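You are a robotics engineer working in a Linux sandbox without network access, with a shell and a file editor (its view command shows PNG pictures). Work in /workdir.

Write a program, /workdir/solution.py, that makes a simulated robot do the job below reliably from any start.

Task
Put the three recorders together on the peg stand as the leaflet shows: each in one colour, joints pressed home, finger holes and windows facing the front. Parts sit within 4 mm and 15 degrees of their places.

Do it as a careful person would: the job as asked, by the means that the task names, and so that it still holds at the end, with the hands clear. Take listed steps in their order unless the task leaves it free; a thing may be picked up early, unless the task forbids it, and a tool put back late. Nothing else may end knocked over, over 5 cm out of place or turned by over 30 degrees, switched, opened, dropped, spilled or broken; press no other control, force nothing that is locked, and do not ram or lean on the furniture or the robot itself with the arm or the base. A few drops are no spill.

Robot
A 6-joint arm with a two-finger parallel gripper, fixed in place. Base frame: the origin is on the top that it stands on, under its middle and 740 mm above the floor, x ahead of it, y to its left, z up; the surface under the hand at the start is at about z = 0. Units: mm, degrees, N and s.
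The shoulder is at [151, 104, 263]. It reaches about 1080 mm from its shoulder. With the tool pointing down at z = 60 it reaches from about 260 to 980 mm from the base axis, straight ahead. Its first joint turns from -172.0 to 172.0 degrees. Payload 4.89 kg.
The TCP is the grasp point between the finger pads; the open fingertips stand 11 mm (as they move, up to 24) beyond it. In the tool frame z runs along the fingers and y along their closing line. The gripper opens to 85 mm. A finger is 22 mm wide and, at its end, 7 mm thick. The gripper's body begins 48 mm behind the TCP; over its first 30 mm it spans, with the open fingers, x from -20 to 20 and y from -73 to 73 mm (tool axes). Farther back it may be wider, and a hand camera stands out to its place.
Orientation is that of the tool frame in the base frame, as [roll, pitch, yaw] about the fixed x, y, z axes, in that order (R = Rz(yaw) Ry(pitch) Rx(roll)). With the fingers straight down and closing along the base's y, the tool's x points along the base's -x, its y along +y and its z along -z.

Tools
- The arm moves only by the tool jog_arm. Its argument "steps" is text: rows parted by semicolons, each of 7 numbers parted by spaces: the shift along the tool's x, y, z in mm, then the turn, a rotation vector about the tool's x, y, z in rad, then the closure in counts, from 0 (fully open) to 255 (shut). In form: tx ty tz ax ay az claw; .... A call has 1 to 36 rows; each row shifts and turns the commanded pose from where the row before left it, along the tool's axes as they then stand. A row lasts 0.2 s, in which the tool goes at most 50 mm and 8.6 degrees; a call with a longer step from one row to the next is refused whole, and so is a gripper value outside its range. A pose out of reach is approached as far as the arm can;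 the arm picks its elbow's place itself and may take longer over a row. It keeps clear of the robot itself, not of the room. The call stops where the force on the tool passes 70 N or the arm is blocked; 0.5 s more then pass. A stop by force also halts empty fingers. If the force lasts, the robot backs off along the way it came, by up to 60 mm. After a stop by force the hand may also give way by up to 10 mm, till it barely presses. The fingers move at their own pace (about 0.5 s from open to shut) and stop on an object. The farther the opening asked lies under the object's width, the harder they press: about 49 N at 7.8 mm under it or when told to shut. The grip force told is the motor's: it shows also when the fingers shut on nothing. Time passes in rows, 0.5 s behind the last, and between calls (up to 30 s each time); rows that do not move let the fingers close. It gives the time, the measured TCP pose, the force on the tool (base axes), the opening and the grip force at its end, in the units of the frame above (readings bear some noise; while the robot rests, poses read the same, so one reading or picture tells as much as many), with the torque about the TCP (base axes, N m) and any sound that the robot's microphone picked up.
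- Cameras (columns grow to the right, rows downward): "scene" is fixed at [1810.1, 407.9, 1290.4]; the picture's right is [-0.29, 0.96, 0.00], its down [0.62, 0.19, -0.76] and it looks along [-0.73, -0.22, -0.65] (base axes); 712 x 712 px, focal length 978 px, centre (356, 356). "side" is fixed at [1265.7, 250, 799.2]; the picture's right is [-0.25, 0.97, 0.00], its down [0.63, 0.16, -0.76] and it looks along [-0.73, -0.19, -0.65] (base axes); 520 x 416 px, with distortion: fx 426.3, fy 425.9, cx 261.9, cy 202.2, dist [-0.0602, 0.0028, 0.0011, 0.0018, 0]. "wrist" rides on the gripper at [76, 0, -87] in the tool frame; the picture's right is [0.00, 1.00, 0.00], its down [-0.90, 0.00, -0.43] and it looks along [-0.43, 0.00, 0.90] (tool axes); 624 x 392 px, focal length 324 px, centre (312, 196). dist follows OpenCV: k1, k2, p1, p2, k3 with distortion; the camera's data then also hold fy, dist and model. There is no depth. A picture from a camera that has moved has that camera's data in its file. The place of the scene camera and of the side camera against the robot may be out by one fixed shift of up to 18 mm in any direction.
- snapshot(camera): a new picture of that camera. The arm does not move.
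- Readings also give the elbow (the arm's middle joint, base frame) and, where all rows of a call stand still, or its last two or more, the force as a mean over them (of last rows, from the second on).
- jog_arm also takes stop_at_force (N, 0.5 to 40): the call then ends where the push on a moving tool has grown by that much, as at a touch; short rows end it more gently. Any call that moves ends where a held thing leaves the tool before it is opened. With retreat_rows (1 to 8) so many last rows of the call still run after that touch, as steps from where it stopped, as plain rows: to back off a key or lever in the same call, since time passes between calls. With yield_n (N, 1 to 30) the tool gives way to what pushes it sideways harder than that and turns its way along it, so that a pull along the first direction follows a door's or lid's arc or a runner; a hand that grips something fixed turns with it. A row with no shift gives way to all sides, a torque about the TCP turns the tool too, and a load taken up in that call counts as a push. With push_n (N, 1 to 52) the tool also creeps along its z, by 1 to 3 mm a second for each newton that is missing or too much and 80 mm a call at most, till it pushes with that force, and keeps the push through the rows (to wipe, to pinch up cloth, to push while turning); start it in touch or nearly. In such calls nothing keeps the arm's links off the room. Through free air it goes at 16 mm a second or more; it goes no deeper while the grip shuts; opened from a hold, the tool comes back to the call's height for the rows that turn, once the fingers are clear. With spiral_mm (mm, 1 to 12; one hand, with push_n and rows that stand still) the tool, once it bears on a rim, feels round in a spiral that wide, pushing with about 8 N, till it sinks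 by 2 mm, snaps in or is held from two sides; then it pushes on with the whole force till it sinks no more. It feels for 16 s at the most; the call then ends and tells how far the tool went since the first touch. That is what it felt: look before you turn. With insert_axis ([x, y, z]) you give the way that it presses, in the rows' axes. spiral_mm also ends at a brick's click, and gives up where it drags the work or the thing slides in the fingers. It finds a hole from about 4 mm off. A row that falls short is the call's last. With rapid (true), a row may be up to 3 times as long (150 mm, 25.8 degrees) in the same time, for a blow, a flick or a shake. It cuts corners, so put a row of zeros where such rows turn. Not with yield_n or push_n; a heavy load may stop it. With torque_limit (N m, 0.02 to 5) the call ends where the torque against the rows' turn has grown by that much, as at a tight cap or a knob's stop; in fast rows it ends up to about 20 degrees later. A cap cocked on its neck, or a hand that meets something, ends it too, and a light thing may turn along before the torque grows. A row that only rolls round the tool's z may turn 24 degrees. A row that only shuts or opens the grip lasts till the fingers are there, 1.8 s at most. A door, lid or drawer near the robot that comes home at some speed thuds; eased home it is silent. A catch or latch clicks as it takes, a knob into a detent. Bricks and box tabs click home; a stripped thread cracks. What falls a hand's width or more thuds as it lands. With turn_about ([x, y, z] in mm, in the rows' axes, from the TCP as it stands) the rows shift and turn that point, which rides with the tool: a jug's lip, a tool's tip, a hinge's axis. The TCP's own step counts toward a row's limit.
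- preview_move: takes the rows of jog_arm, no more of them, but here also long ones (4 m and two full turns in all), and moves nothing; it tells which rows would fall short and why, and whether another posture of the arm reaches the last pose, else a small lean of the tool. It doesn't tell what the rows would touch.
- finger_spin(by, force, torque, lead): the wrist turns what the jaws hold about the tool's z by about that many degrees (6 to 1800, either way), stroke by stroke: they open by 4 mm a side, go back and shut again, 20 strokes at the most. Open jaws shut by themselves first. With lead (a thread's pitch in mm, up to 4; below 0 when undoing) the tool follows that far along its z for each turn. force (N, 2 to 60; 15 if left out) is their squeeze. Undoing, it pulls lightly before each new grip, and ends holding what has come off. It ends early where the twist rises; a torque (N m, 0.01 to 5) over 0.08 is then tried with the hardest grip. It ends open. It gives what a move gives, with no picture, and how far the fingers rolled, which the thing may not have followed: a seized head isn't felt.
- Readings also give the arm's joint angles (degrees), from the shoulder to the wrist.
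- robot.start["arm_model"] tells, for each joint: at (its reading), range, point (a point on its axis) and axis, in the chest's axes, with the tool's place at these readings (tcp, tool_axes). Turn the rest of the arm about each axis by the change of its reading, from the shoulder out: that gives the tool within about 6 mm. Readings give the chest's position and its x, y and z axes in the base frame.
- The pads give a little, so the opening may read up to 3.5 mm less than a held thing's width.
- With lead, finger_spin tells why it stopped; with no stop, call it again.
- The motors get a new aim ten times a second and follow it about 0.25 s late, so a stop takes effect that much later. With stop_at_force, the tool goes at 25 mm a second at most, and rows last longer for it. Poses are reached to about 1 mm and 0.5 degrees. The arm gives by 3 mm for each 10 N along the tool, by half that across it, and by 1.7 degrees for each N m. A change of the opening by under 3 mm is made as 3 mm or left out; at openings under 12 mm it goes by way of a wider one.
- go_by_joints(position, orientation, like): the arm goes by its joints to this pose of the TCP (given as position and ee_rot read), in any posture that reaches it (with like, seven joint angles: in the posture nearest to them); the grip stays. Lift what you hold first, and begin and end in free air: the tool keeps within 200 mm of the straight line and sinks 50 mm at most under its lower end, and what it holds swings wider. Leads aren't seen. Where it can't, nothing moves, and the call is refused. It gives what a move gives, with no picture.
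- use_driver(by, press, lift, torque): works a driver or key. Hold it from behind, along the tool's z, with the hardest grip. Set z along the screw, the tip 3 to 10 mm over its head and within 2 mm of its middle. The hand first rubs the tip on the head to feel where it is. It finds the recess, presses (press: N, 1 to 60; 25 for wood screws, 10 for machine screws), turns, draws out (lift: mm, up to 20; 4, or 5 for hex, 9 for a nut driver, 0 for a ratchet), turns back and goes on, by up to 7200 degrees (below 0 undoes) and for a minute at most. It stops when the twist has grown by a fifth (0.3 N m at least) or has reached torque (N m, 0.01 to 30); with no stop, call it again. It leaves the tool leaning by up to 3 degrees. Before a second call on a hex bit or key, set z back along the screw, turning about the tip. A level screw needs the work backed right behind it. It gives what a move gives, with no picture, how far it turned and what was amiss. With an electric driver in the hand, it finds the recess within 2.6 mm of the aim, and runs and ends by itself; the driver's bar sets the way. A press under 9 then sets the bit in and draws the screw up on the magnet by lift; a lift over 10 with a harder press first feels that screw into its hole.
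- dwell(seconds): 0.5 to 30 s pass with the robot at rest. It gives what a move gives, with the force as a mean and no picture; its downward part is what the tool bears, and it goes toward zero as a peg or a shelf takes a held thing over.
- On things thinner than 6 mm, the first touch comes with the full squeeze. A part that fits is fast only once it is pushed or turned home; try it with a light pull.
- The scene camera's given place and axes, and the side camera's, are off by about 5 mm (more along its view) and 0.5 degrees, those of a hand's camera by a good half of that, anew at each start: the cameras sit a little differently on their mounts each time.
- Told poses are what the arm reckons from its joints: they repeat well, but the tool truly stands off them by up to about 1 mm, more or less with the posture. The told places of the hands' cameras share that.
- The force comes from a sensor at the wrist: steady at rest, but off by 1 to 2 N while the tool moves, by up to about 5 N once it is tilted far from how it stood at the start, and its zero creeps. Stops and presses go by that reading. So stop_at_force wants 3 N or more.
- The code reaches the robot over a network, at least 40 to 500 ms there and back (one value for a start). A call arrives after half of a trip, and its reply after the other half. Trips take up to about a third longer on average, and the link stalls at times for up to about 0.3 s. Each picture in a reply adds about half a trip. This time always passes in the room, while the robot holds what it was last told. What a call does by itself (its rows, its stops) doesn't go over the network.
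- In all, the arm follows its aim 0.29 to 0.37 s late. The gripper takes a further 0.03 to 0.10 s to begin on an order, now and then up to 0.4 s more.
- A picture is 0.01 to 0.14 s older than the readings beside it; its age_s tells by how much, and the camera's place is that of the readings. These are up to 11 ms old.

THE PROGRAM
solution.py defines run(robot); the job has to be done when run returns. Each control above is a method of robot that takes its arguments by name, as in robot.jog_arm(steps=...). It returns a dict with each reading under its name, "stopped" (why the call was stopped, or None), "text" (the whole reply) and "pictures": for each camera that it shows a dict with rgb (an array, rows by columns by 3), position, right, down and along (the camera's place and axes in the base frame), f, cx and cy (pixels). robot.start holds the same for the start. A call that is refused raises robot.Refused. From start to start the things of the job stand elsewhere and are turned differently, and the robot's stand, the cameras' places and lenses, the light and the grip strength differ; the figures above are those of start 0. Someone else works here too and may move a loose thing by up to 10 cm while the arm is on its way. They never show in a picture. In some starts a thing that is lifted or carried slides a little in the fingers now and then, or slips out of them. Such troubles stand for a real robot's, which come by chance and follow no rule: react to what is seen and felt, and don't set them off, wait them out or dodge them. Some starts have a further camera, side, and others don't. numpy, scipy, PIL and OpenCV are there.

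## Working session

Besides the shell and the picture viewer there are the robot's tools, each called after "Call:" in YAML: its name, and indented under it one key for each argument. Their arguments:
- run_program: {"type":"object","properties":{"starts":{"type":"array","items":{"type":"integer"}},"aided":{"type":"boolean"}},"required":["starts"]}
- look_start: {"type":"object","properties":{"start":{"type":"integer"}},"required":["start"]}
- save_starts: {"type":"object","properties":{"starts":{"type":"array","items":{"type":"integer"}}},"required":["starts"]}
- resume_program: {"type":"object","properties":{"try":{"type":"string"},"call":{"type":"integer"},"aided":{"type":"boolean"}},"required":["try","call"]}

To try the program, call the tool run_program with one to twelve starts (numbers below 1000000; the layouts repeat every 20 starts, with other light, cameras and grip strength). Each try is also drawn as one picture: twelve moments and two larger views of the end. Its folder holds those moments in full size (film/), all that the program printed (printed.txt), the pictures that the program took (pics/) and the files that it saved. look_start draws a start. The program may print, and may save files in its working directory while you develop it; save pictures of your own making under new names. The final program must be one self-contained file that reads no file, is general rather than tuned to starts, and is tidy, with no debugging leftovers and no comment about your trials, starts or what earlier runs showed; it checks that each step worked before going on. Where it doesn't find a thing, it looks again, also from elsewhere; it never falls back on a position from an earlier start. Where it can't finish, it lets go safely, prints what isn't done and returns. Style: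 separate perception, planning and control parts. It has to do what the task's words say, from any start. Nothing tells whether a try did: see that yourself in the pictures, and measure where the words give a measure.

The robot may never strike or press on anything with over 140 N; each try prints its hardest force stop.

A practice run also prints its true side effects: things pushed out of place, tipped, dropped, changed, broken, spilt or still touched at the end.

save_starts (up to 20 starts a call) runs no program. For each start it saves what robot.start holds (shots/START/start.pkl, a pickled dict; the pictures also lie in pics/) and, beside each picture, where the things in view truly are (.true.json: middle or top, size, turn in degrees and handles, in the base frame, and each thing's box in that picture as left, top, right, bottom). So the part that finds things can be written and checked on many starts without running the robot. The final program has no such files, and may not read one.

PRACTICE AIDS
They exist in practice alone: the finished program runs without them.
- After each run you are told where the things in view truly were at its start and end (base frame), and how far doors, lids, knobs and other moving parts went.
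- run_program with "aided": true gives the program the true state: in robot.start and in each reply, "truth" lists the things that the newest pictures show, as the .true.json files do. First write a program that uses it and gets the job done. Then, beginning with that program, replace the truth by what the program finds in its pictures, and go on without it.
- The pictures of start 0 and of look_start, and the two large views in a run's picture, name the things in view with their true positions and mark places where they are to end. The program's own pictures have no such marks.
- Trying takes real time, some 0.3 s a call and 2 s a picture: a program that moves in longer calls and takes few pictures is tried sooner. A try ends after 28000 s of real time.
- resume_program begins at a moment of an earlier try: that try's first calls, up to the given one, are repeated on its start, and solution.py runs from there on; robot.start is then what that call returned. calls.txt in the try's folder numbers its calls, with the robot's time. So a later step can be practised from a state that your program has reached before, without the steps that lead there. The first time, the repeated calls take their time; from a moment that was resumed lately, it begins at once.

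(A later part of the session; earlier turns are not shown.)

View /workdir/dev/z.png

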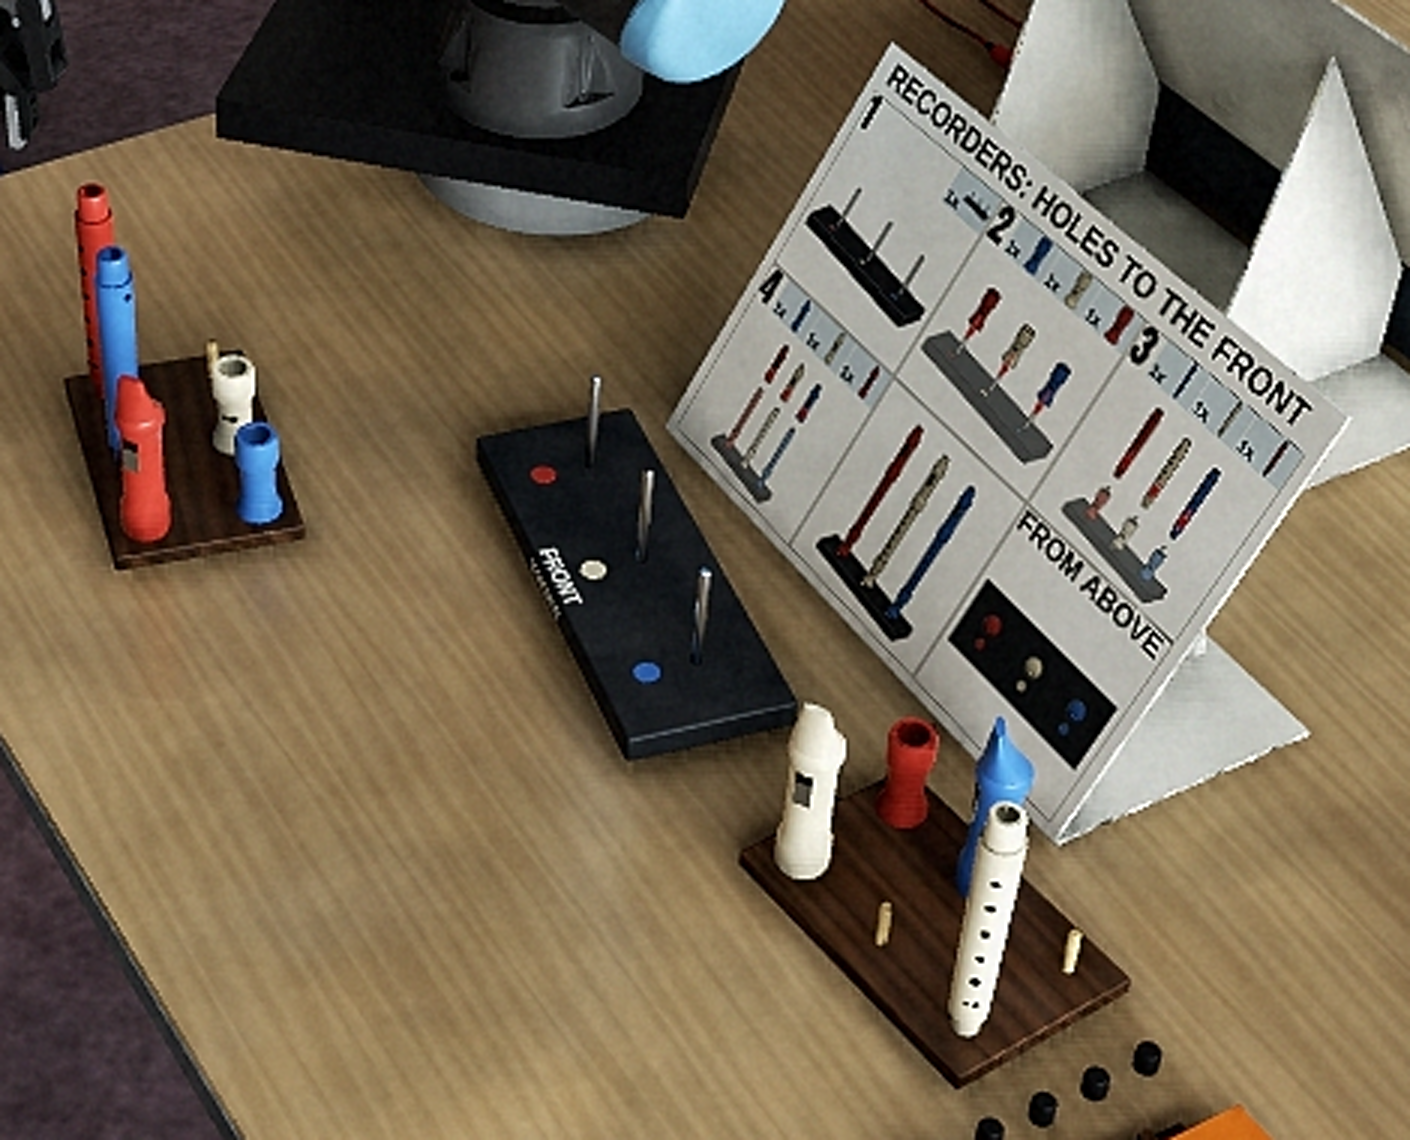

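View /workdir/dev/sc0.png

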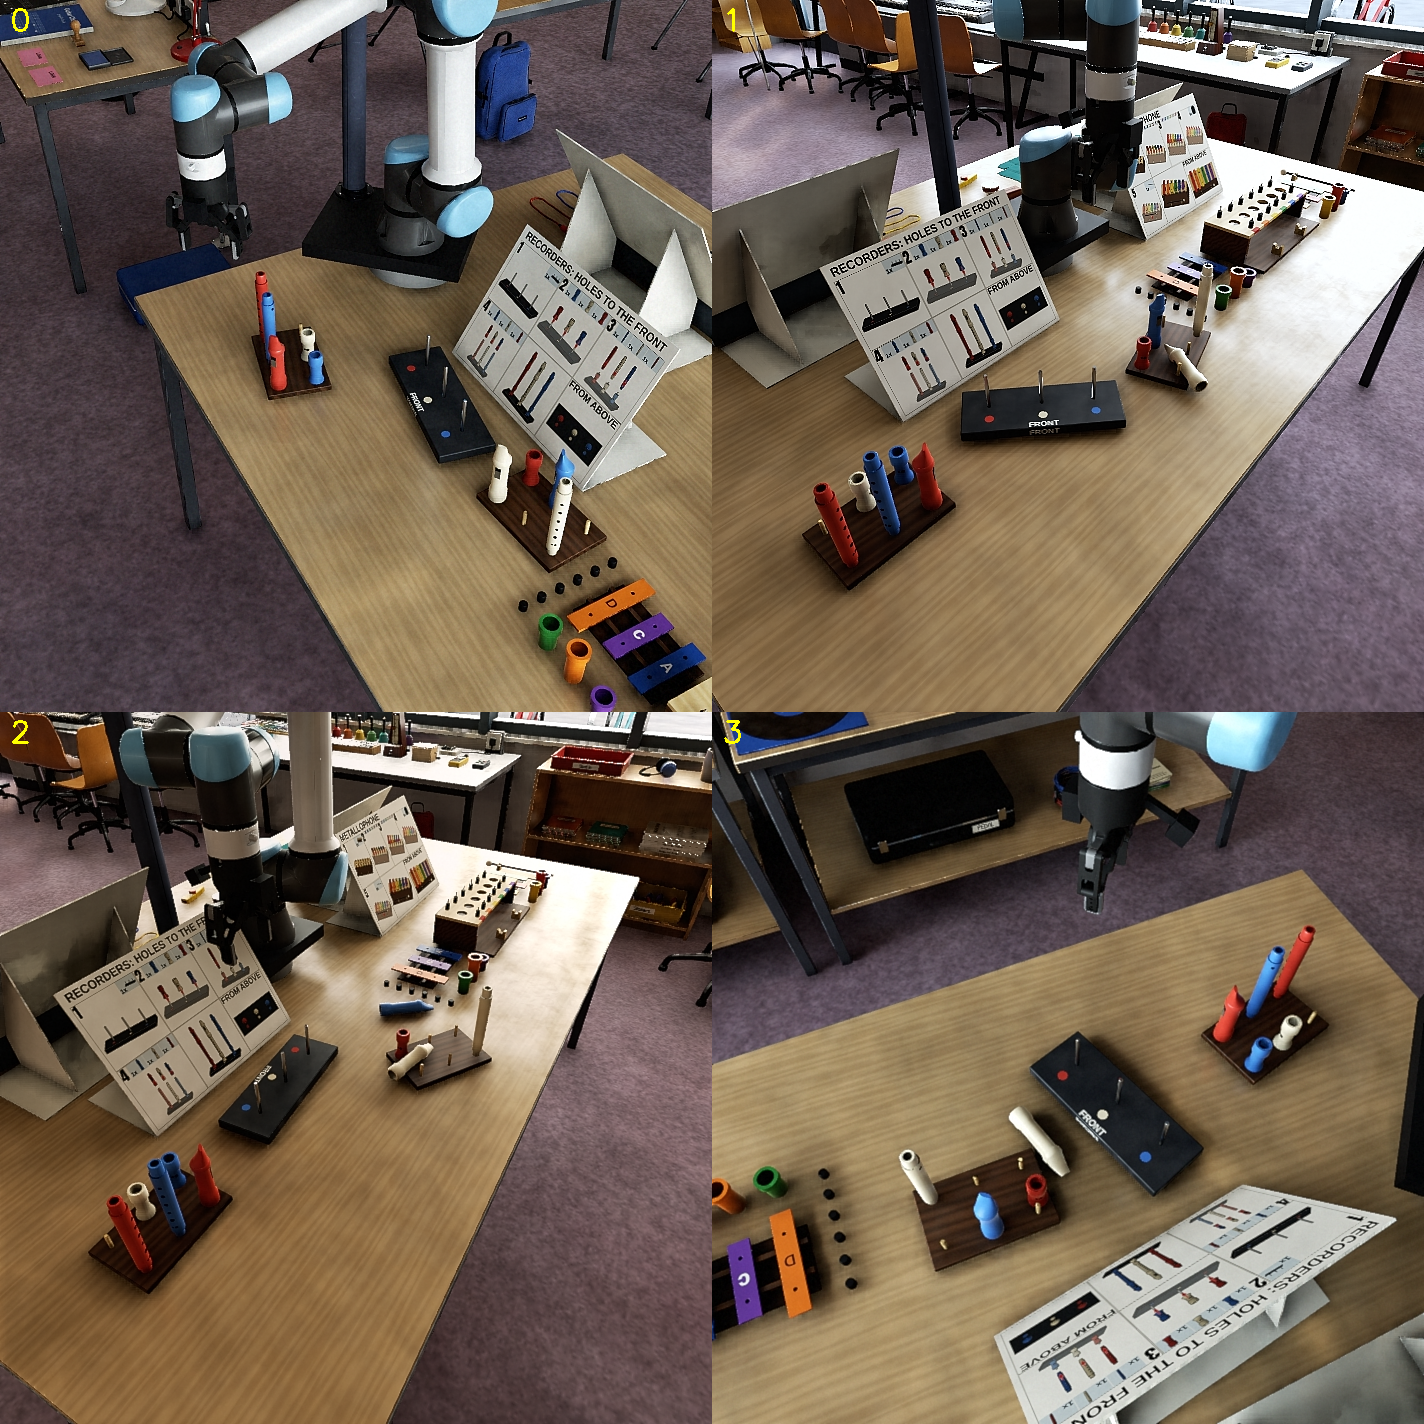

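View /workdir/dev/sc1.png

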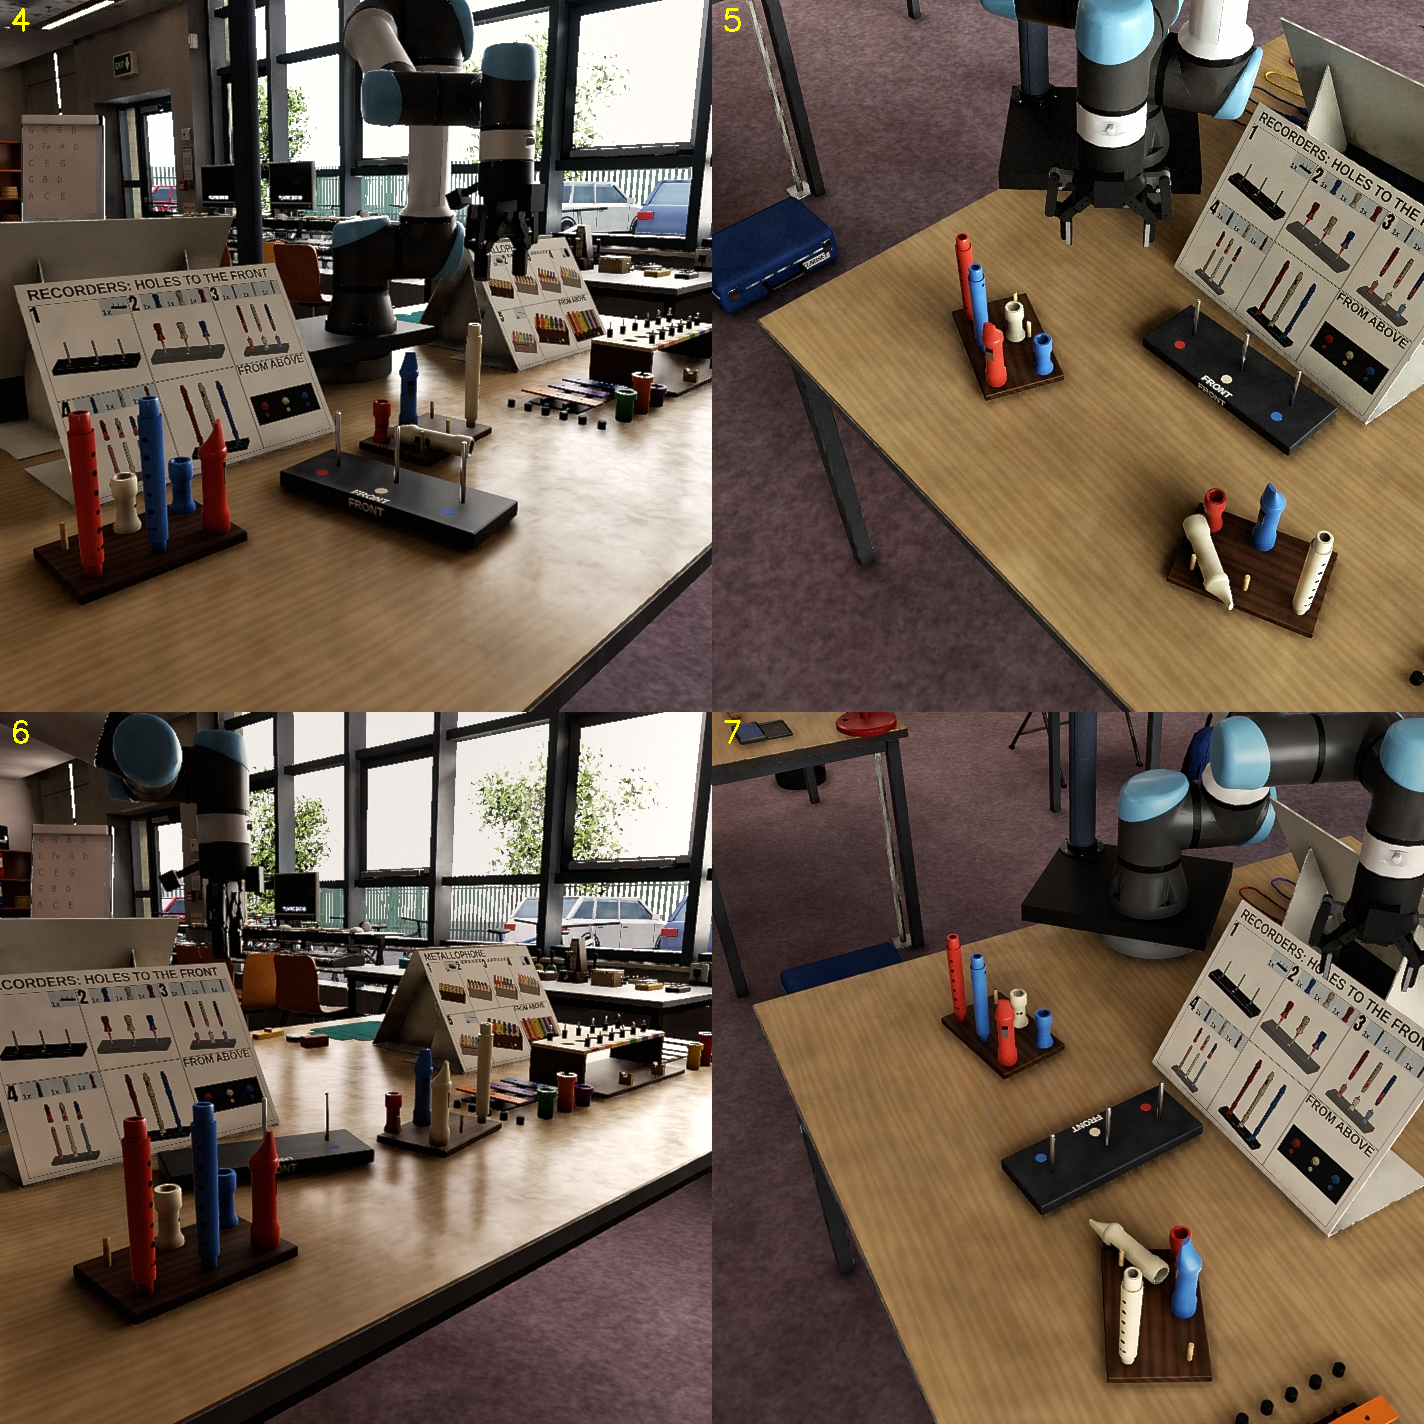

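View /workdir/dev/sc2.png

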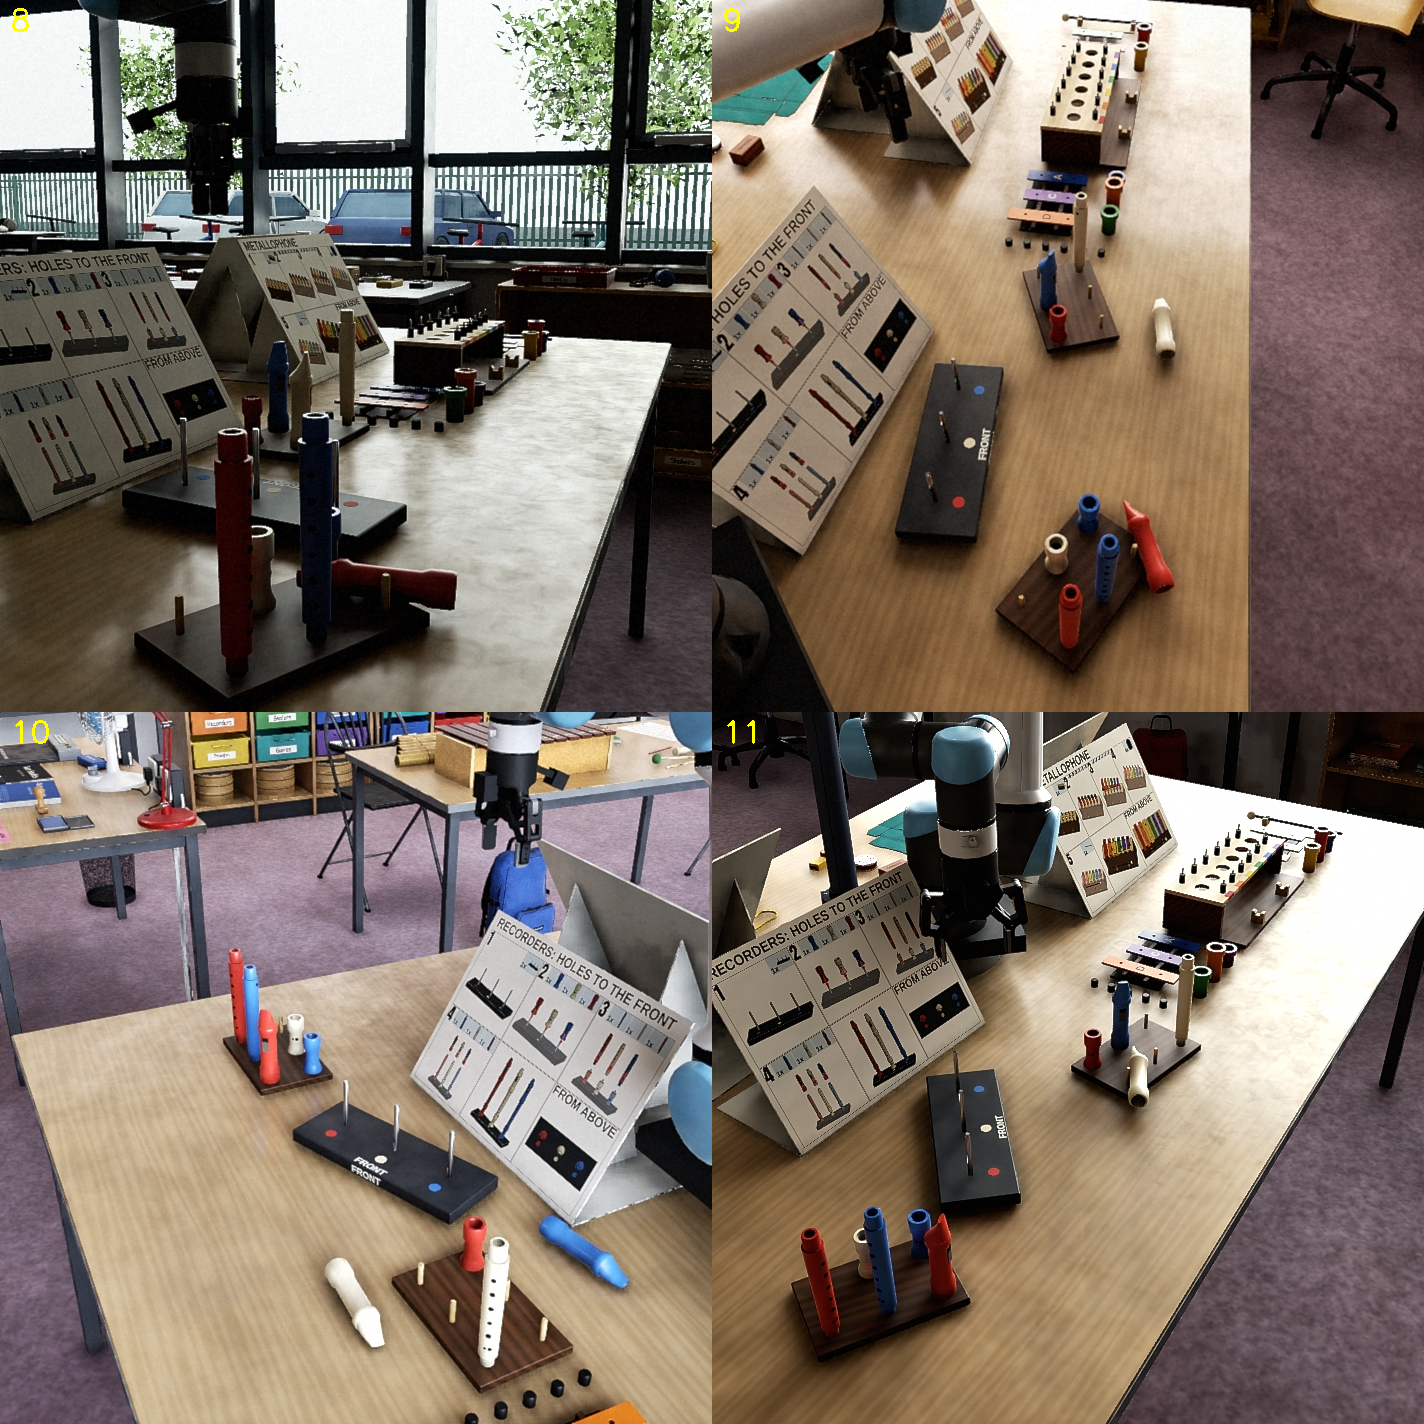

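View /workdir/dev/sc3.png

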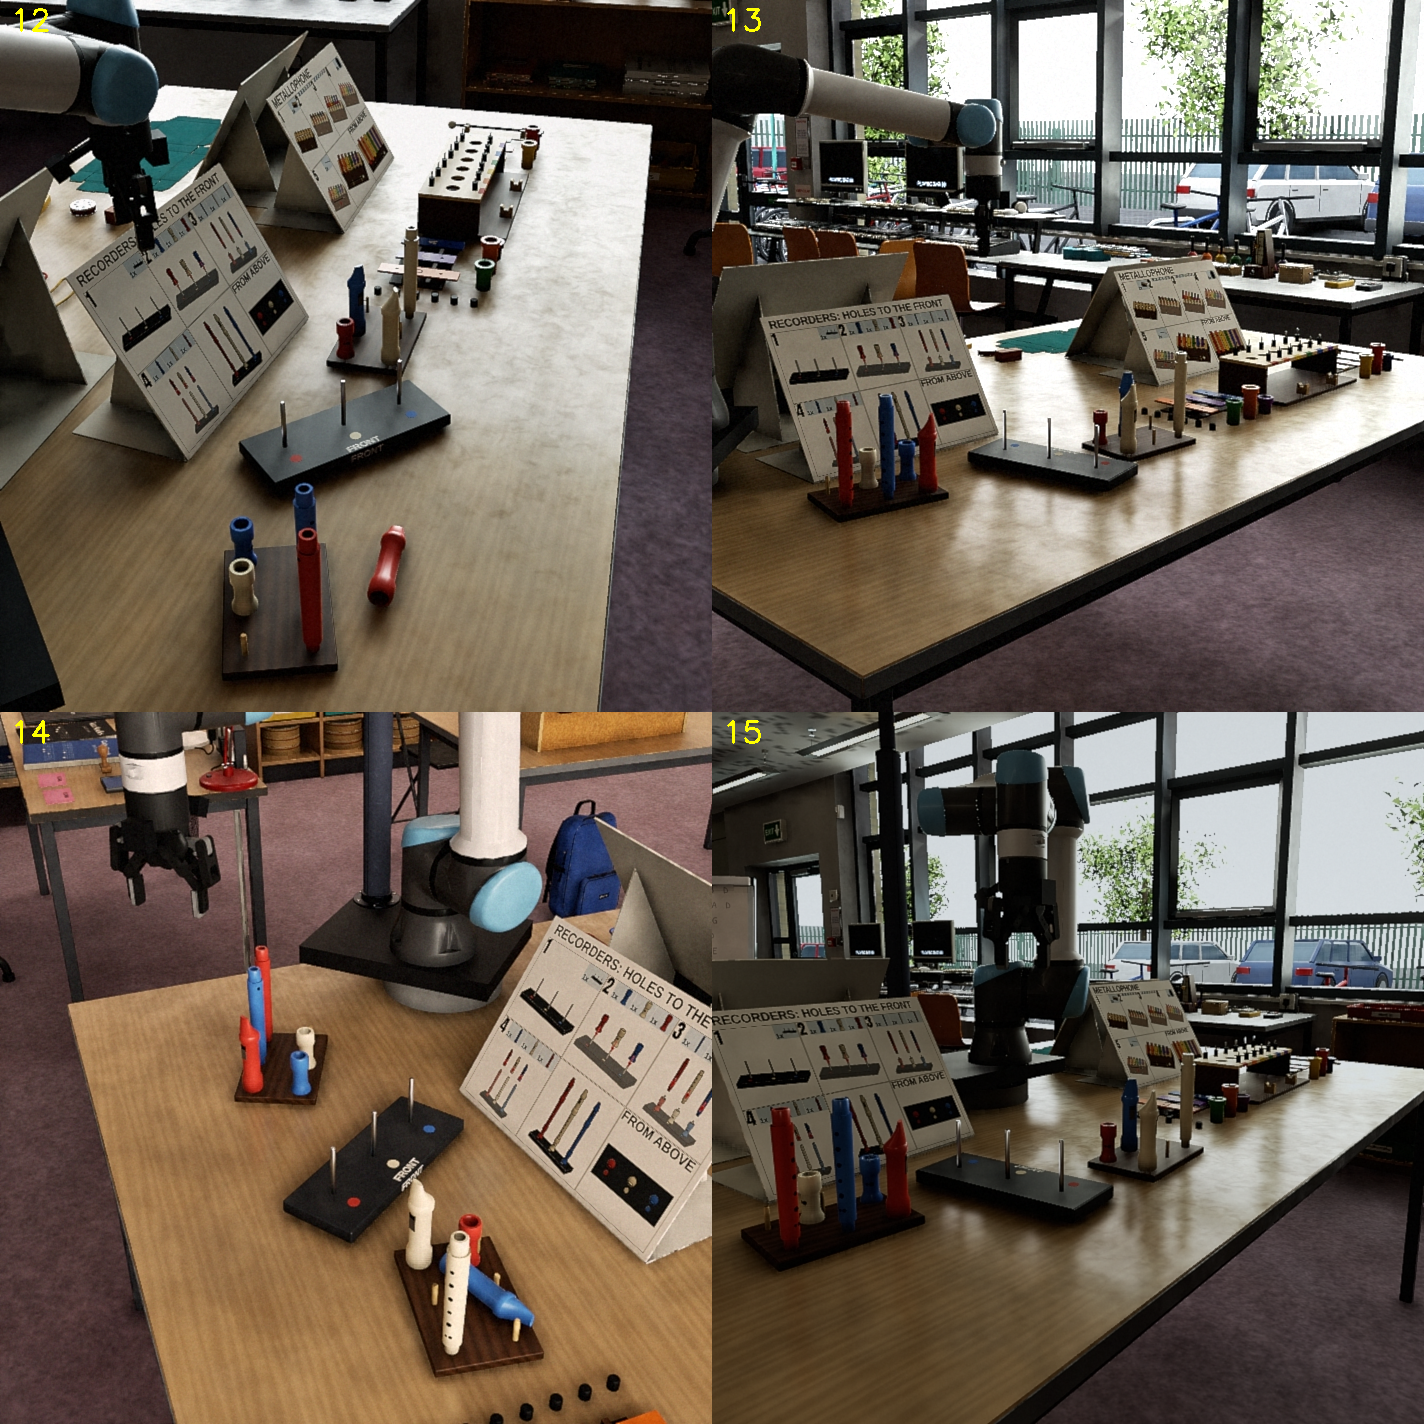

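View /workdir/dev/sc4.png

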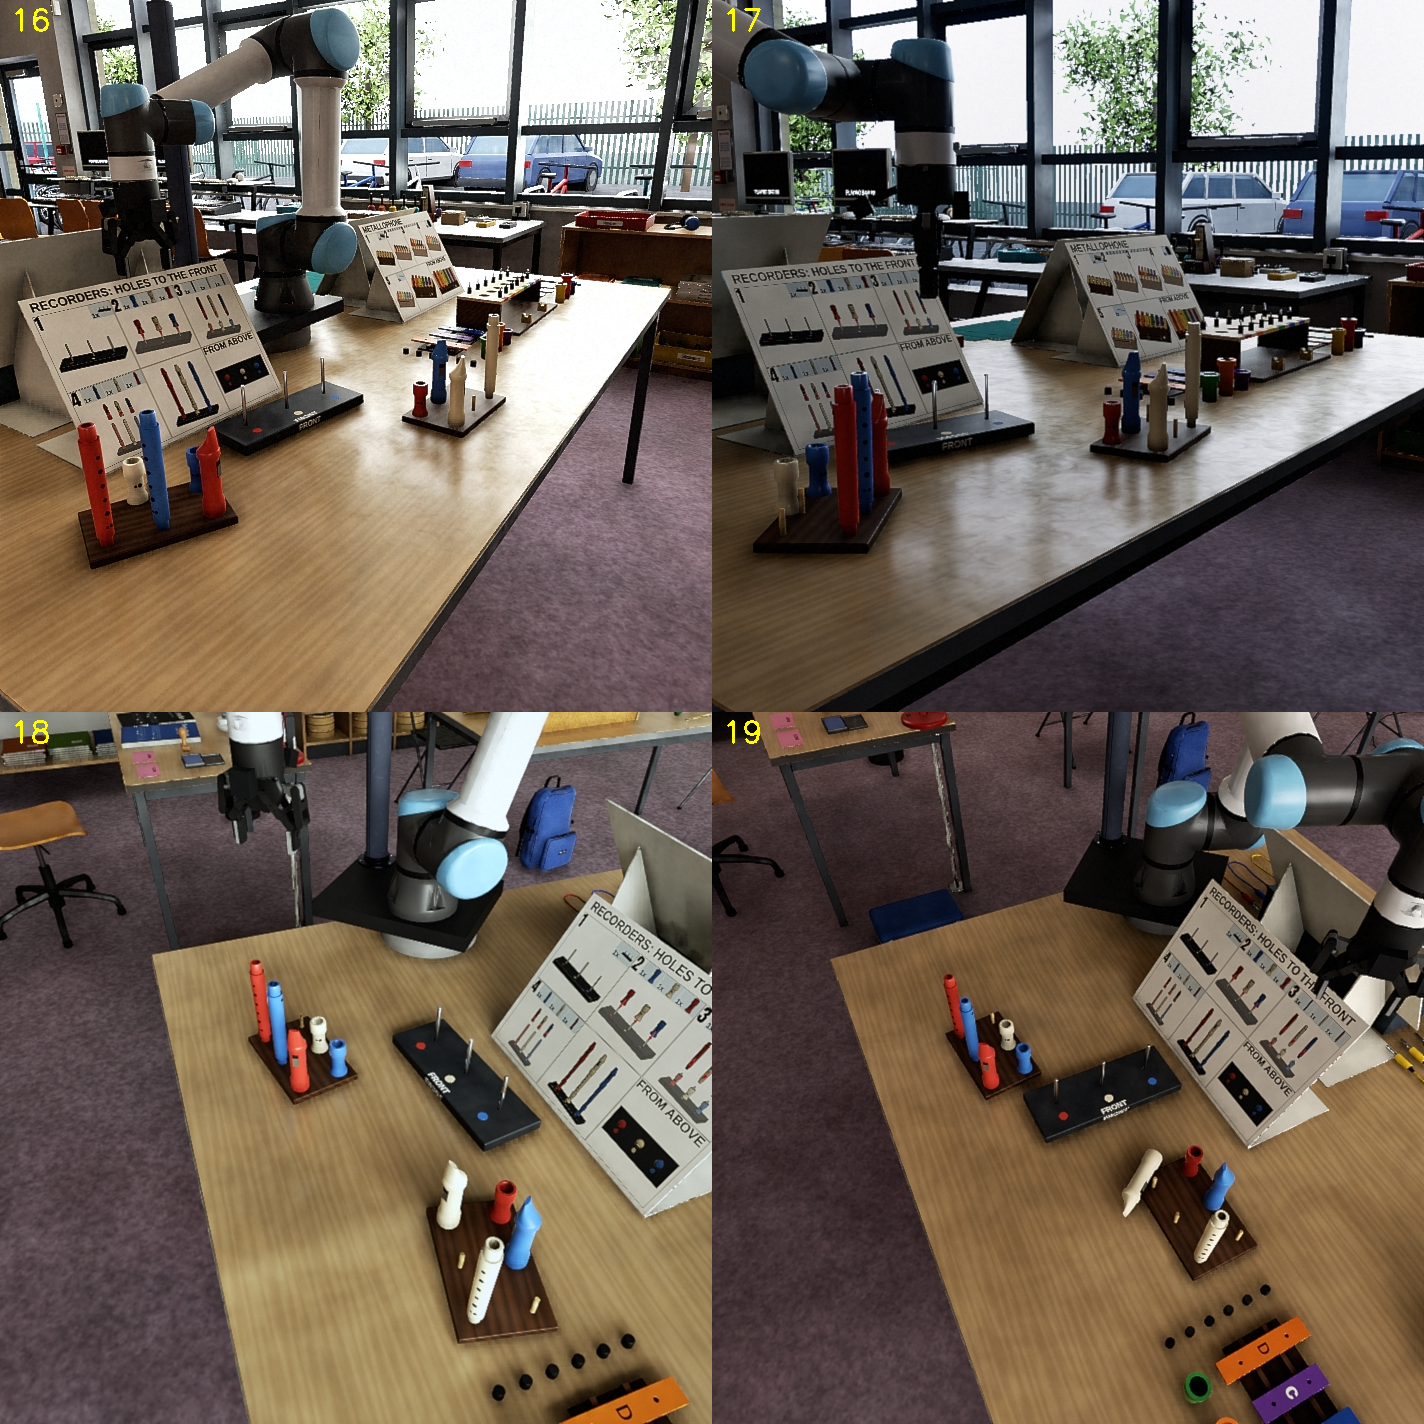

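```bash
cd /workdir; cat > dev/t.py <<'E'
import json,glob
def truth(s):
    T={}
    for f in glob.glob(f'/workdir/shots/{s}/pics/*.true.json'):
        for t in json.load(open(f))['things']:
            T[(t['name'],tuple(t.get('centre',t.get('top',[]))))]=t
    return [T[k] for k in sorted(T)]
if __name__=='__main__':
  for s in range(20):
    print('--',s)
    o=[]
    for t in truth(s):
        n=t['name'].replace('recorder ','').replace(' joint','')
        o.append(f"{n}{[int(x) for x in t['centre']]}y{t['yaw']:.0f}"+(f" T{t['tilt']} z{t['foot_top_z']} {[(k,v) for k,v in t.items() if k not in ('name','centre','size','yaw','tilt','foot_top_z','box')]}" if t['tilt'] else ''))
    print('; '.join(o).replace(', ',','))
E
python3 dev/t.py
```

```text
-- 0
drying board[425,-148,21]y31; foot[406,-116,43]y91; foot[465,-80,43]y-4; foot[607,361,43]y-16; head[504,-143,76]y81; head[652,414,76]y9; head[663,313,76]y74; middle[384,-216,96]y61; middle[444,-179,96]y-24; middle[754,419,96]y94; peg stand[459,165,49]y33
-- 1
drying board[493,-109,21]y106; leaflet[145,-375,133]y89; pin cap[345,40,7]y90; pin cap[380,40,7]y90; pin cap[415,40,7]y90; pin cap[450,40,7]y90; foot[344,-737,43]y148; foot[347,-667,43]y53; foot[477,-186,43]y41; head[421,-669,76]y138; head[458,-119,76]y66; head[549,-147,26]y-109 T87 z[4.0,48.0] []; middle[416,-809,96]y118; middle[418,-739,96]y33; middle[510,-31,96]y151; peg stand[412,-408,49]y47
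-- 2
leaflet[136,-365,133]y89; foot[337,-709,43]y150; foot[337,-639,43]y55; foot[521,-152,43]y-7; head[411,-640,76]y140; head[456,9,16]y128 T90 z[-1.0,32.0] []; head[552,-168,26]y167 T87 z[4.0,49.0] []; middle[411,-780,96]y120; middle[411,-710,96]y35; middle[658,-73,96]y103; peg stand[353,-352,49]y-85
-- 3
foot[336,-95,43]y119; foot[372,-35,43]y24; foot[619,310,43]y-147; head[435,-73,76]y109; head[649,225,15]y-120 T90 z[-4.0,34.0] []; head[661,376,76]y3; middle[364,-193,96]y89; middle[400,-133,96]y4; middle[762,370,96]y88; peg stand[563,130,49]y153
-- 4
drying board[421,-209,21]y97; pin cap[445,40,7]y90; pin cap[480,40,7]y90; pin cap[515,40,7]y90; pin cap[550,40,7]y90; pin cap[585,40,7]y90; foot[392,-696,43]y149; foot[393,-626,43]y54; foot[393,-283,43]y32; head[385,-213,76]y57; head[465,-257,26]y15 T87 z[8.0,45.0] []; head[467,-628,76]y139; middle[449,-135,96]y142; middle[464,-768,96]y119; middle[466,-698,96]y34; peg stand[537,-413,49]y8
-- 5
drying board[458,-178,21]y22; foot[443,-164,43]y-47; foot[509,-117,43]y-13; foot[773,124,43]y3; head[537,-185,76]y72; head[799,189,76]y28; head[842,117,28]y105 T90 z[12.0,43.0] []; middle[408,-238,96]y52; middle[473,-212,96]y-33; middle[893,227,96]y113; peg stand[513,175,49]y45
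-- 6
drying board[797,320,21]y56; leaflet[313,270,133]y46; patch chart[123,457,170]y-135; foot[481,-113,43]y108; foot[528,-61,43]y13; foot[718,302,43]y-179; head[582,-111,76]y98; head[766,341,76]y16; head[788,242,76]y81; middle[488,-215,96]y78; middle[535,-163,96]y-7; middle[867,357,96]y101; peg stand[538,161,49]y26
-- 7
leaflet[470,319,133]y48; patch chart[194,386,170]y-135; foot[375,-142,43]y116; foot[414,-84,43]y21; foot[793,228,43]y-47; head[475,-126,76]y106; head[795,160,25]y-45 T93 z[3.0,47.0] []; head[859,250,76]y-22; middle[396,-242,96]y86; middle[436,-184,96]y1; middle[949,202,96]y63; peg stand[617,78,49]y-39
-- 8
drying board[590,342,21]y42; leaflet[311,348,133]y42; pin cap[672,445,7]y45; pin cap[697,421,7]y45; pin cap[721,396,7]y45; pin cap[746,371,7]y45; foot[370,-161,43]y79; foot[436,-138,43]y-16; foot[513,323,43]y-23; head[463,-184,26]y-112 T87 z[4.0,48.0] []; head[562,268,76]y67; head[565,370,76]y2; middle[327,-253,96]y49; middle[394,-231,96]y-36; middle[666,362,96]y87; peg stand[445,68,49]y128
-- 9
drying board[742,252,21]y69; leaflet[300,291,133]y36; pin cap[742,445,7]y45; pin cap[767,421,7]y45; pin cap[792,396,7]y45; pin cap[817,371,7]y45; foot[455,-118,43]y77; foot[522,-98,43]y-18; foot[682,199,43]y4; head[564,-169,25]y161 T90 z[6.0,44.0] []; head[708,265,76]y29; head[838,115,16]y145 T90 z[-3.0,34.0] []; middle[409,-209,96]y47; middle[476,-189,96]y-38; middle[802,304,96]y114; peg stand[435,115,49]y50
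-- 10
leaflet[185,-392,133]y93; patch chart[-36,-490,170]y-90; foot[431,-742,43]y151; foot[431,-672,43]y56; foot[431,-161,43]y28; head[296,-118,16]y-168 T90 z[-2.0,33.0] []; head[505,-671,76]y141; head[589,-156,16]y178 T90 z[-2.0,33.0] []; middle[497,-17,96]y138; middle[505,-741,96]y36; middle[506,-811,96]y121; peg stand[423,-397,49]y113
-- 11
drying board[432,251,21]y123; leaflet[326,-193,133]y130; foot[439,172,43]y58; foot[770,-149,43]y67; foot[785,-218,43]y162; head[401,231,76]y83; head[500,230,26]y-99 T87 z[4.0,48.0] []; head[842,-133,76]y152; middle[424,330,96]y168; middle[857,-202,96]y47; middle[872,-270,96]y132; peg stand[563,-51,49]y176
-- 12
leaflet[512,365,133]y40; patch chart[194,386,170]y-135; foot[371,-135,43]y127; foot[399,-70,43]y32; foot[727,279,43]y-19; head[551,-155,16]y139 T90 z[-1.0,32.0] []; head[776,329,76]y6; head[780,227,76]y71; middle[411,-228,96]y97; middle[438,-164,96]y12; middle[878,328,96]y91; peg stand[629,94,49]y3
-- 13
leaflet[358,211,133]y44; patch chart[194,386,170]y-135; foot[371,-44,43]y93; foot[429,-5,43]y-2; foot[768,195,43]y-25; head[470,-67,76]y83; head[816,138,76]y65; head[822,240,76]y0; middle[353,-144,96]y63; middle[411,-106,96]y-22; middle[923,228,96]y85; peg stand[673,72,49]y146
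-- 14
drying board[376,-131,21]y20; foot[364,-97,43]y80; foot[430,-73,43]y-15; foot[672,279,43]y-77; head[455,-142,76]y70; head[699,226,76]y61; head[726,320,27]y154 T90 z[9.0,45.0] []; middle[323,-190,96]y50; middle[389,-166,96]y-35; middle[812,309,96]y81; peg stand[547,107,49]y170
-- 15
drying board[563,-148,21]y94; leaflet[144,-454,133]y94; foot[375,-660,43]y5; foot[376,-571,43]y48; foot[530,-220,43]y29; head[449,-580,76]y133; head[526,-150,76]y54; head[604,-215,76]y119; middle[433,-719,96]y113; middle[441,-650,96]y28; middle[595,-75,96]y139; peg stand[484,-403,49]y-174
-- 16
leaflet[152,-459,133]y87; patch bay[-245,-440,50]y-90; patch chart[-86,-440,170]y-90; foot[353,-690,43]y69; foot[405,-621,43]y28; foot[563,-225,43]y22; head[471,-655,76]y113; head[566,-155,76]y47; head[637,-228,76]y112; middle[407,-780,96]y93; middle[439,-718,96]y8; middle[643,-88,96]y132; peg stand[358,-353,49]y80
-- 17
drying board[415,-154,21]y82; leaflet[399,339,133]y48; foot[361,-141,43]y-143; foot[389,-79,43]y47; foot[791,106,43]y-10; head[462,-90,76]y132; head[831,163,76]y15; head[852,64,76]y80; middle[442,-228,96]y112; middle[452,-159,96]y27; middle[932,179,96]y100; peg stand[533,170,49]y32
-- 18
drying board[503,-51,21]y56; foot[472,-30,43]y116; foot[512,28,43]y21; foot[675,362,43]y-32; head[573,-13,76]y106; head[715,300,76]y58; head[734,400,76]y-7; middle[495,-129,96]y86; middle[534,-71,96]y1; middle[833,376,96]y78; peg stand[440,227,49]y52
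-- 19
drying board[796,242,21]y45; leaflet[422,230,133]y45; patch chart[231,361,170]y-135; foot[562,-192,43]y110; foot[607,-138,43]y15; foot[720,219,43]y-20; head[664,-186,76]y100; head[770,268,76]y5; head[781,141,25]y-102 T90 z[6.0,44.0] []; middle[574,-293,96]y80; middle[619,-239,96]y-5; middle[871,266,96]y90; peg stand[612,26,49]y134
```

Call:
look_start:
  start: 5

```text
t: 0.0
position: [589.6, -24.9, 348.5]
ee_rot: [-180.0, 0.0, -180.0]
force: [0.0, 0.0, 0.0]
ft_torque: [0.0, 0.0, 0.0]
finger_gap: 85.2
gripper_force: 0.0
joint angles: [-17.3, 4.5, 0.0, 99.7, 104.2, 90.0, -17.3]
elbow: [93.9, -2.8, 686.8]
chest position: [0.1, -0.0, 263.0]
chest axes: [[1.0, 0.0, 0.0], [0.0, 1.0, 0.0], [0.0, 0.0, 1.0]]
pictures: runs/002_start5/pics/000_scene.png, runs/002_start5/pics/000_wrist.png, runs/002_start5/pics/000_side.png
```

```bash
cd /workdir; cat > dev/base.py <<'E'
import numpy as np, pickle, time, math
from scipy.spatial.transform import Rotation as Rot
def pose(r):
    return np.array(r['position'],float), Rot.from_euler('xyz',r['ee_rot'],degrees=True).as_matrix()
def down(az,tilt=0):
    # az: direction of tool x (camera side); tilt>0: tool z leans toward -x (the way the camera looks)
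    a=np.radians(az); x=np.array([np.cos(a),np.sin(a),0]); z=np.array([0,0,-1.]); R=np.c_[x,np.cross(z,x),z]
    return R@Rot.from_rotvec([0,-np.radians(tilt),0]).as_matrix()
class A:
    def __init__(s,robot):
        s.r=robot; s.last=robot.start; s.claw=0; s.log=[]
    def rows(s,p0,R0,p1,R1,step=45,ang=8.0):
        rv=Rot.from_matrix(R0.T@R1).as_rotvec()
        n=max(1,math.ceil(np.linalg.norm(p1-p0)/step),math.ceil(np.degrees(np.linalg.norm(rv))/ang))
        out=[];R=R0
        for i in range(n):
            out.append(list(R.T@(p1-p0)/n)+list(rv/n)+[s.claw]); R=R@Rot.from_rotvec(rv/n).as_matrix()
        return out
    def jog(s,rows,**k):
        for i in range(0,len(rows),36):
            s.last=s.r.jog_arm(steps='; '.join(' '.join(f'{v:.5f}' for v in r[:6])+f' {int(r[6])}' for r in rows[i:i+36]),**k)
            if s.last['stopped']: print('STOP',s.last['stopped']); break
        return s.last
    def go(s,p,R=None,step=45,ang=8,still=0,**k):
        p0,R0=pose(s.last)
        if R is None:R=R0
        r=s.jog(s.rows(p0,R0,np.array(p,float),R,step,ang)+[[0]*6+[s.claw]]*still,**k)
        p1,R1=pose(r)
        print('go t',r['t'],'p',r['position'],'err',np.round(p1-p,1),round(np.degrees(Rot.from_matrix(R1.T@R).magnitude()),2),'F',r['force'],'gap',r['finger_gap'],'q',r['joint angles'])
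        return r
    def grip(s,c):
        s.claw=c; r=s.jog([[0]*6+[c]]); print('grip',c,r['t'],r['finger_gap'],r['gripper_force'],r['position'],r['force']); return r
    def snap(s,cam='wrist',tag=''):
        r=s.r.snapshot(camera=cam); r=dict(r); r['tag']=tag; r['last']={k:v for k,v in s.last.items() if k!='pictures'}; s.log.append(r); return r
    def look(s,target,az,elev,dist,tag=''):
        # camera at azimuth az from the target, elevation elev
        R=down(az,64.5-elev); e=np.radians(elev);a=np.radians(az)
        c=np.array(target)+dist*np.array([np.cos(a)*np.cos(e),np.sin(a)*np.cos(e),np.sin(e)])
        s.go(c-R@[76,0,-87],R); return s.snap(tag=tag)
    def save(s): pickle.dump(s.log,open('log.pkl','wb'))
E
cat dev/base.py > solution.py; cat >> solution.py <<'E'
def run(robot):
    a=A(robot); print([x for x in dir(robot) if not x.startswith('_')])
    p,R=pose(robot.start)
    t=time.time(); r=a.go(p+[0,0,50],R); print(time.time()-t,r.keys(),r['pictures'].keys(),r['text'])
    t=time.time(); r=a.snap(); print(time.time()-t,r.keys(),r['text'][:600])
    print(robot.preview_move(steps='0 0 -100 0 0 0 0; -900 0 0 0 0 0 0')['text'])
    a.look([459,165,20],180,65,400,'stand')
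    a.look([459,165,20],270,65,250,'stand')
    a.look([459,165,50],303,45,230,'stand')
    a.look([459,165,50],303,20,250,'stand')
    a.go([600,-50,350],down(300))
    a.look([465,-80,50],360,60,350,'b')
    a.go([700,0,300],down(360))
    a.look([504,-143,80],351,25,190,'head')
    a.look([504,-143,80],300,25,190,'head')
    a.look([444,-179,100],280,25,220,'mid')
    a.look([444,-179,100],331,25,220,'mid')
    a.go([700,0,300],down(300))
    # gripper seen by the side camera
    c=robot.start['pictures']['side']
    P=c['position']+c['along']*560
    for az in (285,195):
        a.go(P+[0,0,-80],down(az))
        a.snap('side','grip');a.snap('scene','grip')
    for cl in (60,120,180,255):
        a.grip(cl); a.snap('side','grip'); a.snap('wrist','grip')
    a.save()
E
```

```text
(no output)
```

Call:
run_program:
  starts: [0]
  aided: true

```text
start 0: the program ran to its end; ended at 37 s after 42 calls; force stops 0; side effects: none; picture: runs/003_start0/film.png
truly, at the start (base frame, mm): recorder peg stand middle [459.0, 165.0, 49.0], turned 33.0 degrees; recorder foot joint middle [607.0, 361.0, 43.0], turned -16.0 degrees; recorder foot joint middle [406.0, -116.0, 43.0], turned 91.0 degrees; recorder foot joint middle [465.0, -80.0, 43.0], turned -4.0 degrees; recorder middle joint middle [384.0, -216.0, 96.0], turned 61.0 degrees; recorder head joint middle [504.0, -143.0, 76.0], turned 81.0 degrees; recorder middle joint middle [754.0, 419.0, 96.0], turned 94.0 degrees; recorder head joint middle [663.0, 313.0, 76.0], turned 74.0 degrees; recorder middle joint middle [444.0, -179.0, 96.0], turned -24.0 degrees; recorder head joint middle [652.0, 414.0, 76.0], turned 9.0 degrees; drying board middle [425.0, -148.0, 21.0], turned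 31.0 degrees
truly, at the end (base frame, mm): recorder peg stand middle [459.0, 165.0, 49.0], turned 33.0 degrees; recorder foot joint middle [607.0, 361.0, 43.0], turned -16.0 degrees; recorder foot joint middle [406.0, -116.0, 43.0], turned 91.0 degrees; recorder foot joint middle [465.0, -80.0, 43.0], turned -4.0 degrees; recorder middle joint middle [384.0, -216.0, 96.0], turned 61.0 degrees; recorder head joint middle [504.0, -143.0, 76.0], turned 81.0 degrees; recorder middle joint middle [754.0, 419.0, 96.0], turned 94.0 degrees; recorder head joint middle [663.0, 313.0, 76.0], turned 74.0 degrees; recorder middle joint middle [444.0, -179.0, 96.0], turned -24.0 degrees; recorder head joint middle [652.0, 414.0, 76.0], turned 9.0 degrees; pin cap middle [866.0, 392.0, 7.0], turned 45.0 degrees; pin cap middle [842.0, 417.0, 7.0], turned 45.0 degrees; resonator tube middle [918.0, 437.0, 26.0], turned 45.0 degrees
t position: [0.0, 0.1, 263.0]
chest axes: [[1.0, 0.0, 0.0], [0.0, 1.0, 0.0], [0.0, 0.0, 1.0]]
1.0675404071807861 dict_keys(['stopped', 'text', 'taken', 'truth', 'pictures', 'tag', 'last']) taken
would fall short: row 2 (row 2: joint 3 at its end (1 is at the shoulder); short by 626.0 mm and 0.0 degrees; no clear posture reaches the last pose from here)
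go t 4.0 p [364.7, 165.1, 295.3] err [-0.5  0.1  0.4] 0.41 F [0.5, -0.2, 0.2] gap 85.2 q [6.0, -20.7, 0.0, 128.9, 107.7, 90.3, 6.0]
go t 7.4 p [458.6, 135.7, 158.6] err [-0.4  1.1 -0.3] 0.4 F [-0.3, 0.1, 0.7] gap 85.2 q [0.3, 4.2, 0.0, 132.6, 136.9, 90.1, -89.7]
go t 9.2 p [493.0, 113.3, 155.7] err [ 0.3  0.3 -0.3] 0.23 F [0.1, 0.7, 0.3] gap 85.2 q [-10.7, 11.1, 0.0, 122.9, 120.1, 76.2, -135.3]
go t 10.8 p [524.6, 64.0, 126.8] err [ 0.4 -0.6  0.1] 0.29 F [1.3, 1.4, -0.2] gap 85.2 q [-21.9, 27.1, 0.0, 108.4, 96.6, 66.0, -153.5]
go t 13.0 p [600.4, -49.2, 351.0] err [0.4 0.8 1. ] 0.2 F [0.0, 0.3, -0.3] gap 85.2 q [-19.5, 6.1, 0.0, 97.6, 103.7, 90.0, -139.7]
go t 14.7 p [576.6, -65.7, 305.9] err [19.2 14.3 33.6] 26.52 F [0.1, 0.0, 0.7] gap 85.2 q [-21.8, 6.3, 0.0, 103.5, 107.2, 90.8, -175.3]
go t 15.8 p [587.5, -57.6, 305.9] err [-112.5  -57.6    5.9] 25.21 F [-0.2, -0.3, 0.4] gap 85.2 q [-20.3, 7.6, 0.0, 102.1, 107.3, 91.2, -175.2]
go t 16.7 p [587.7, -58.9, 300.9] err [ 26.2  93.2 159.4] 39.3 F [0.0, -0.2, 0.3] gap 85.2 q [-20.3, 8.4, 0.0, 101.8, 106.7, 91.3, -175.2]
go t 18.9 p [533.0, -193.7, 141.1] err [-0.1 -0.3 -0.4] 0.31 F [0.8, 1.5, 0.0] gap 85.2 q [-42.9, 32.7, 0.0, 93.3, 87.9, 78.9, -166.8]
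go t 20.3 p [458.8, -262.9, 174.6] err [-0.   0.2  0.4] 0.1 F [0.4, 1.6, -0.6] gap 85.2 q [-57.3, 24.9, 0.0, 100.4, 88.1, 75.7, -162.1]
go t 22.3 p [494.0, -237.7, 174.2] err [-24.7 -17.3   0. ] 22.24 F [0.9, 1.1, 0.0] gap 85.2 q [-45.9, 30.4, 0.0, 91.2, 82.2, 87.2, -175.5]
go t 24.8 p [701.0, 0.7, 299.4] err [ 1.   0.7 -0.6] 0.25 F [-0.1, -0.6, 0.1] gap 85.2 q [-12.0, 21.2, 0.0, 86.2, 107.2, 89.9, -132.2]
go t 27.3 p [854.0, 142.1, 355.5] err [-0.2 -0.9  0.7] 0.28 F [-0.5, -0.2, -0.1] gap 85.2 q [0.6, 46.1, 0.0, 38.0, 84.0, 90.0, -104.2]
go t 31.6 p [854.2, 143.4, 354.1] err [ 0.   0.4 -0.7] 0.44 F [0.2, 0.0, -0.1] gap 85.2 q [0.7, 45.8, 0.0, 38.8, 84.9, 90.2, -14.5]
grip 60 33.0 65.2 0.1 [854.2, 143.4, 354.1] [0.2, -0.2, -0.1]
grip 120 34.3 45.1 0.1 [854.2, 143.4, 354.1] [0.3, -0.3, -0.2]
grip 180 35.7 25.2 0.0 [854.2, 143.4, 354.1] [0.2, -0.1, -0.1]
grip 255 37.1 0.0 36.8 [854.2, 143.4, 354.1] [0.3, -0.4, 0.0]
```

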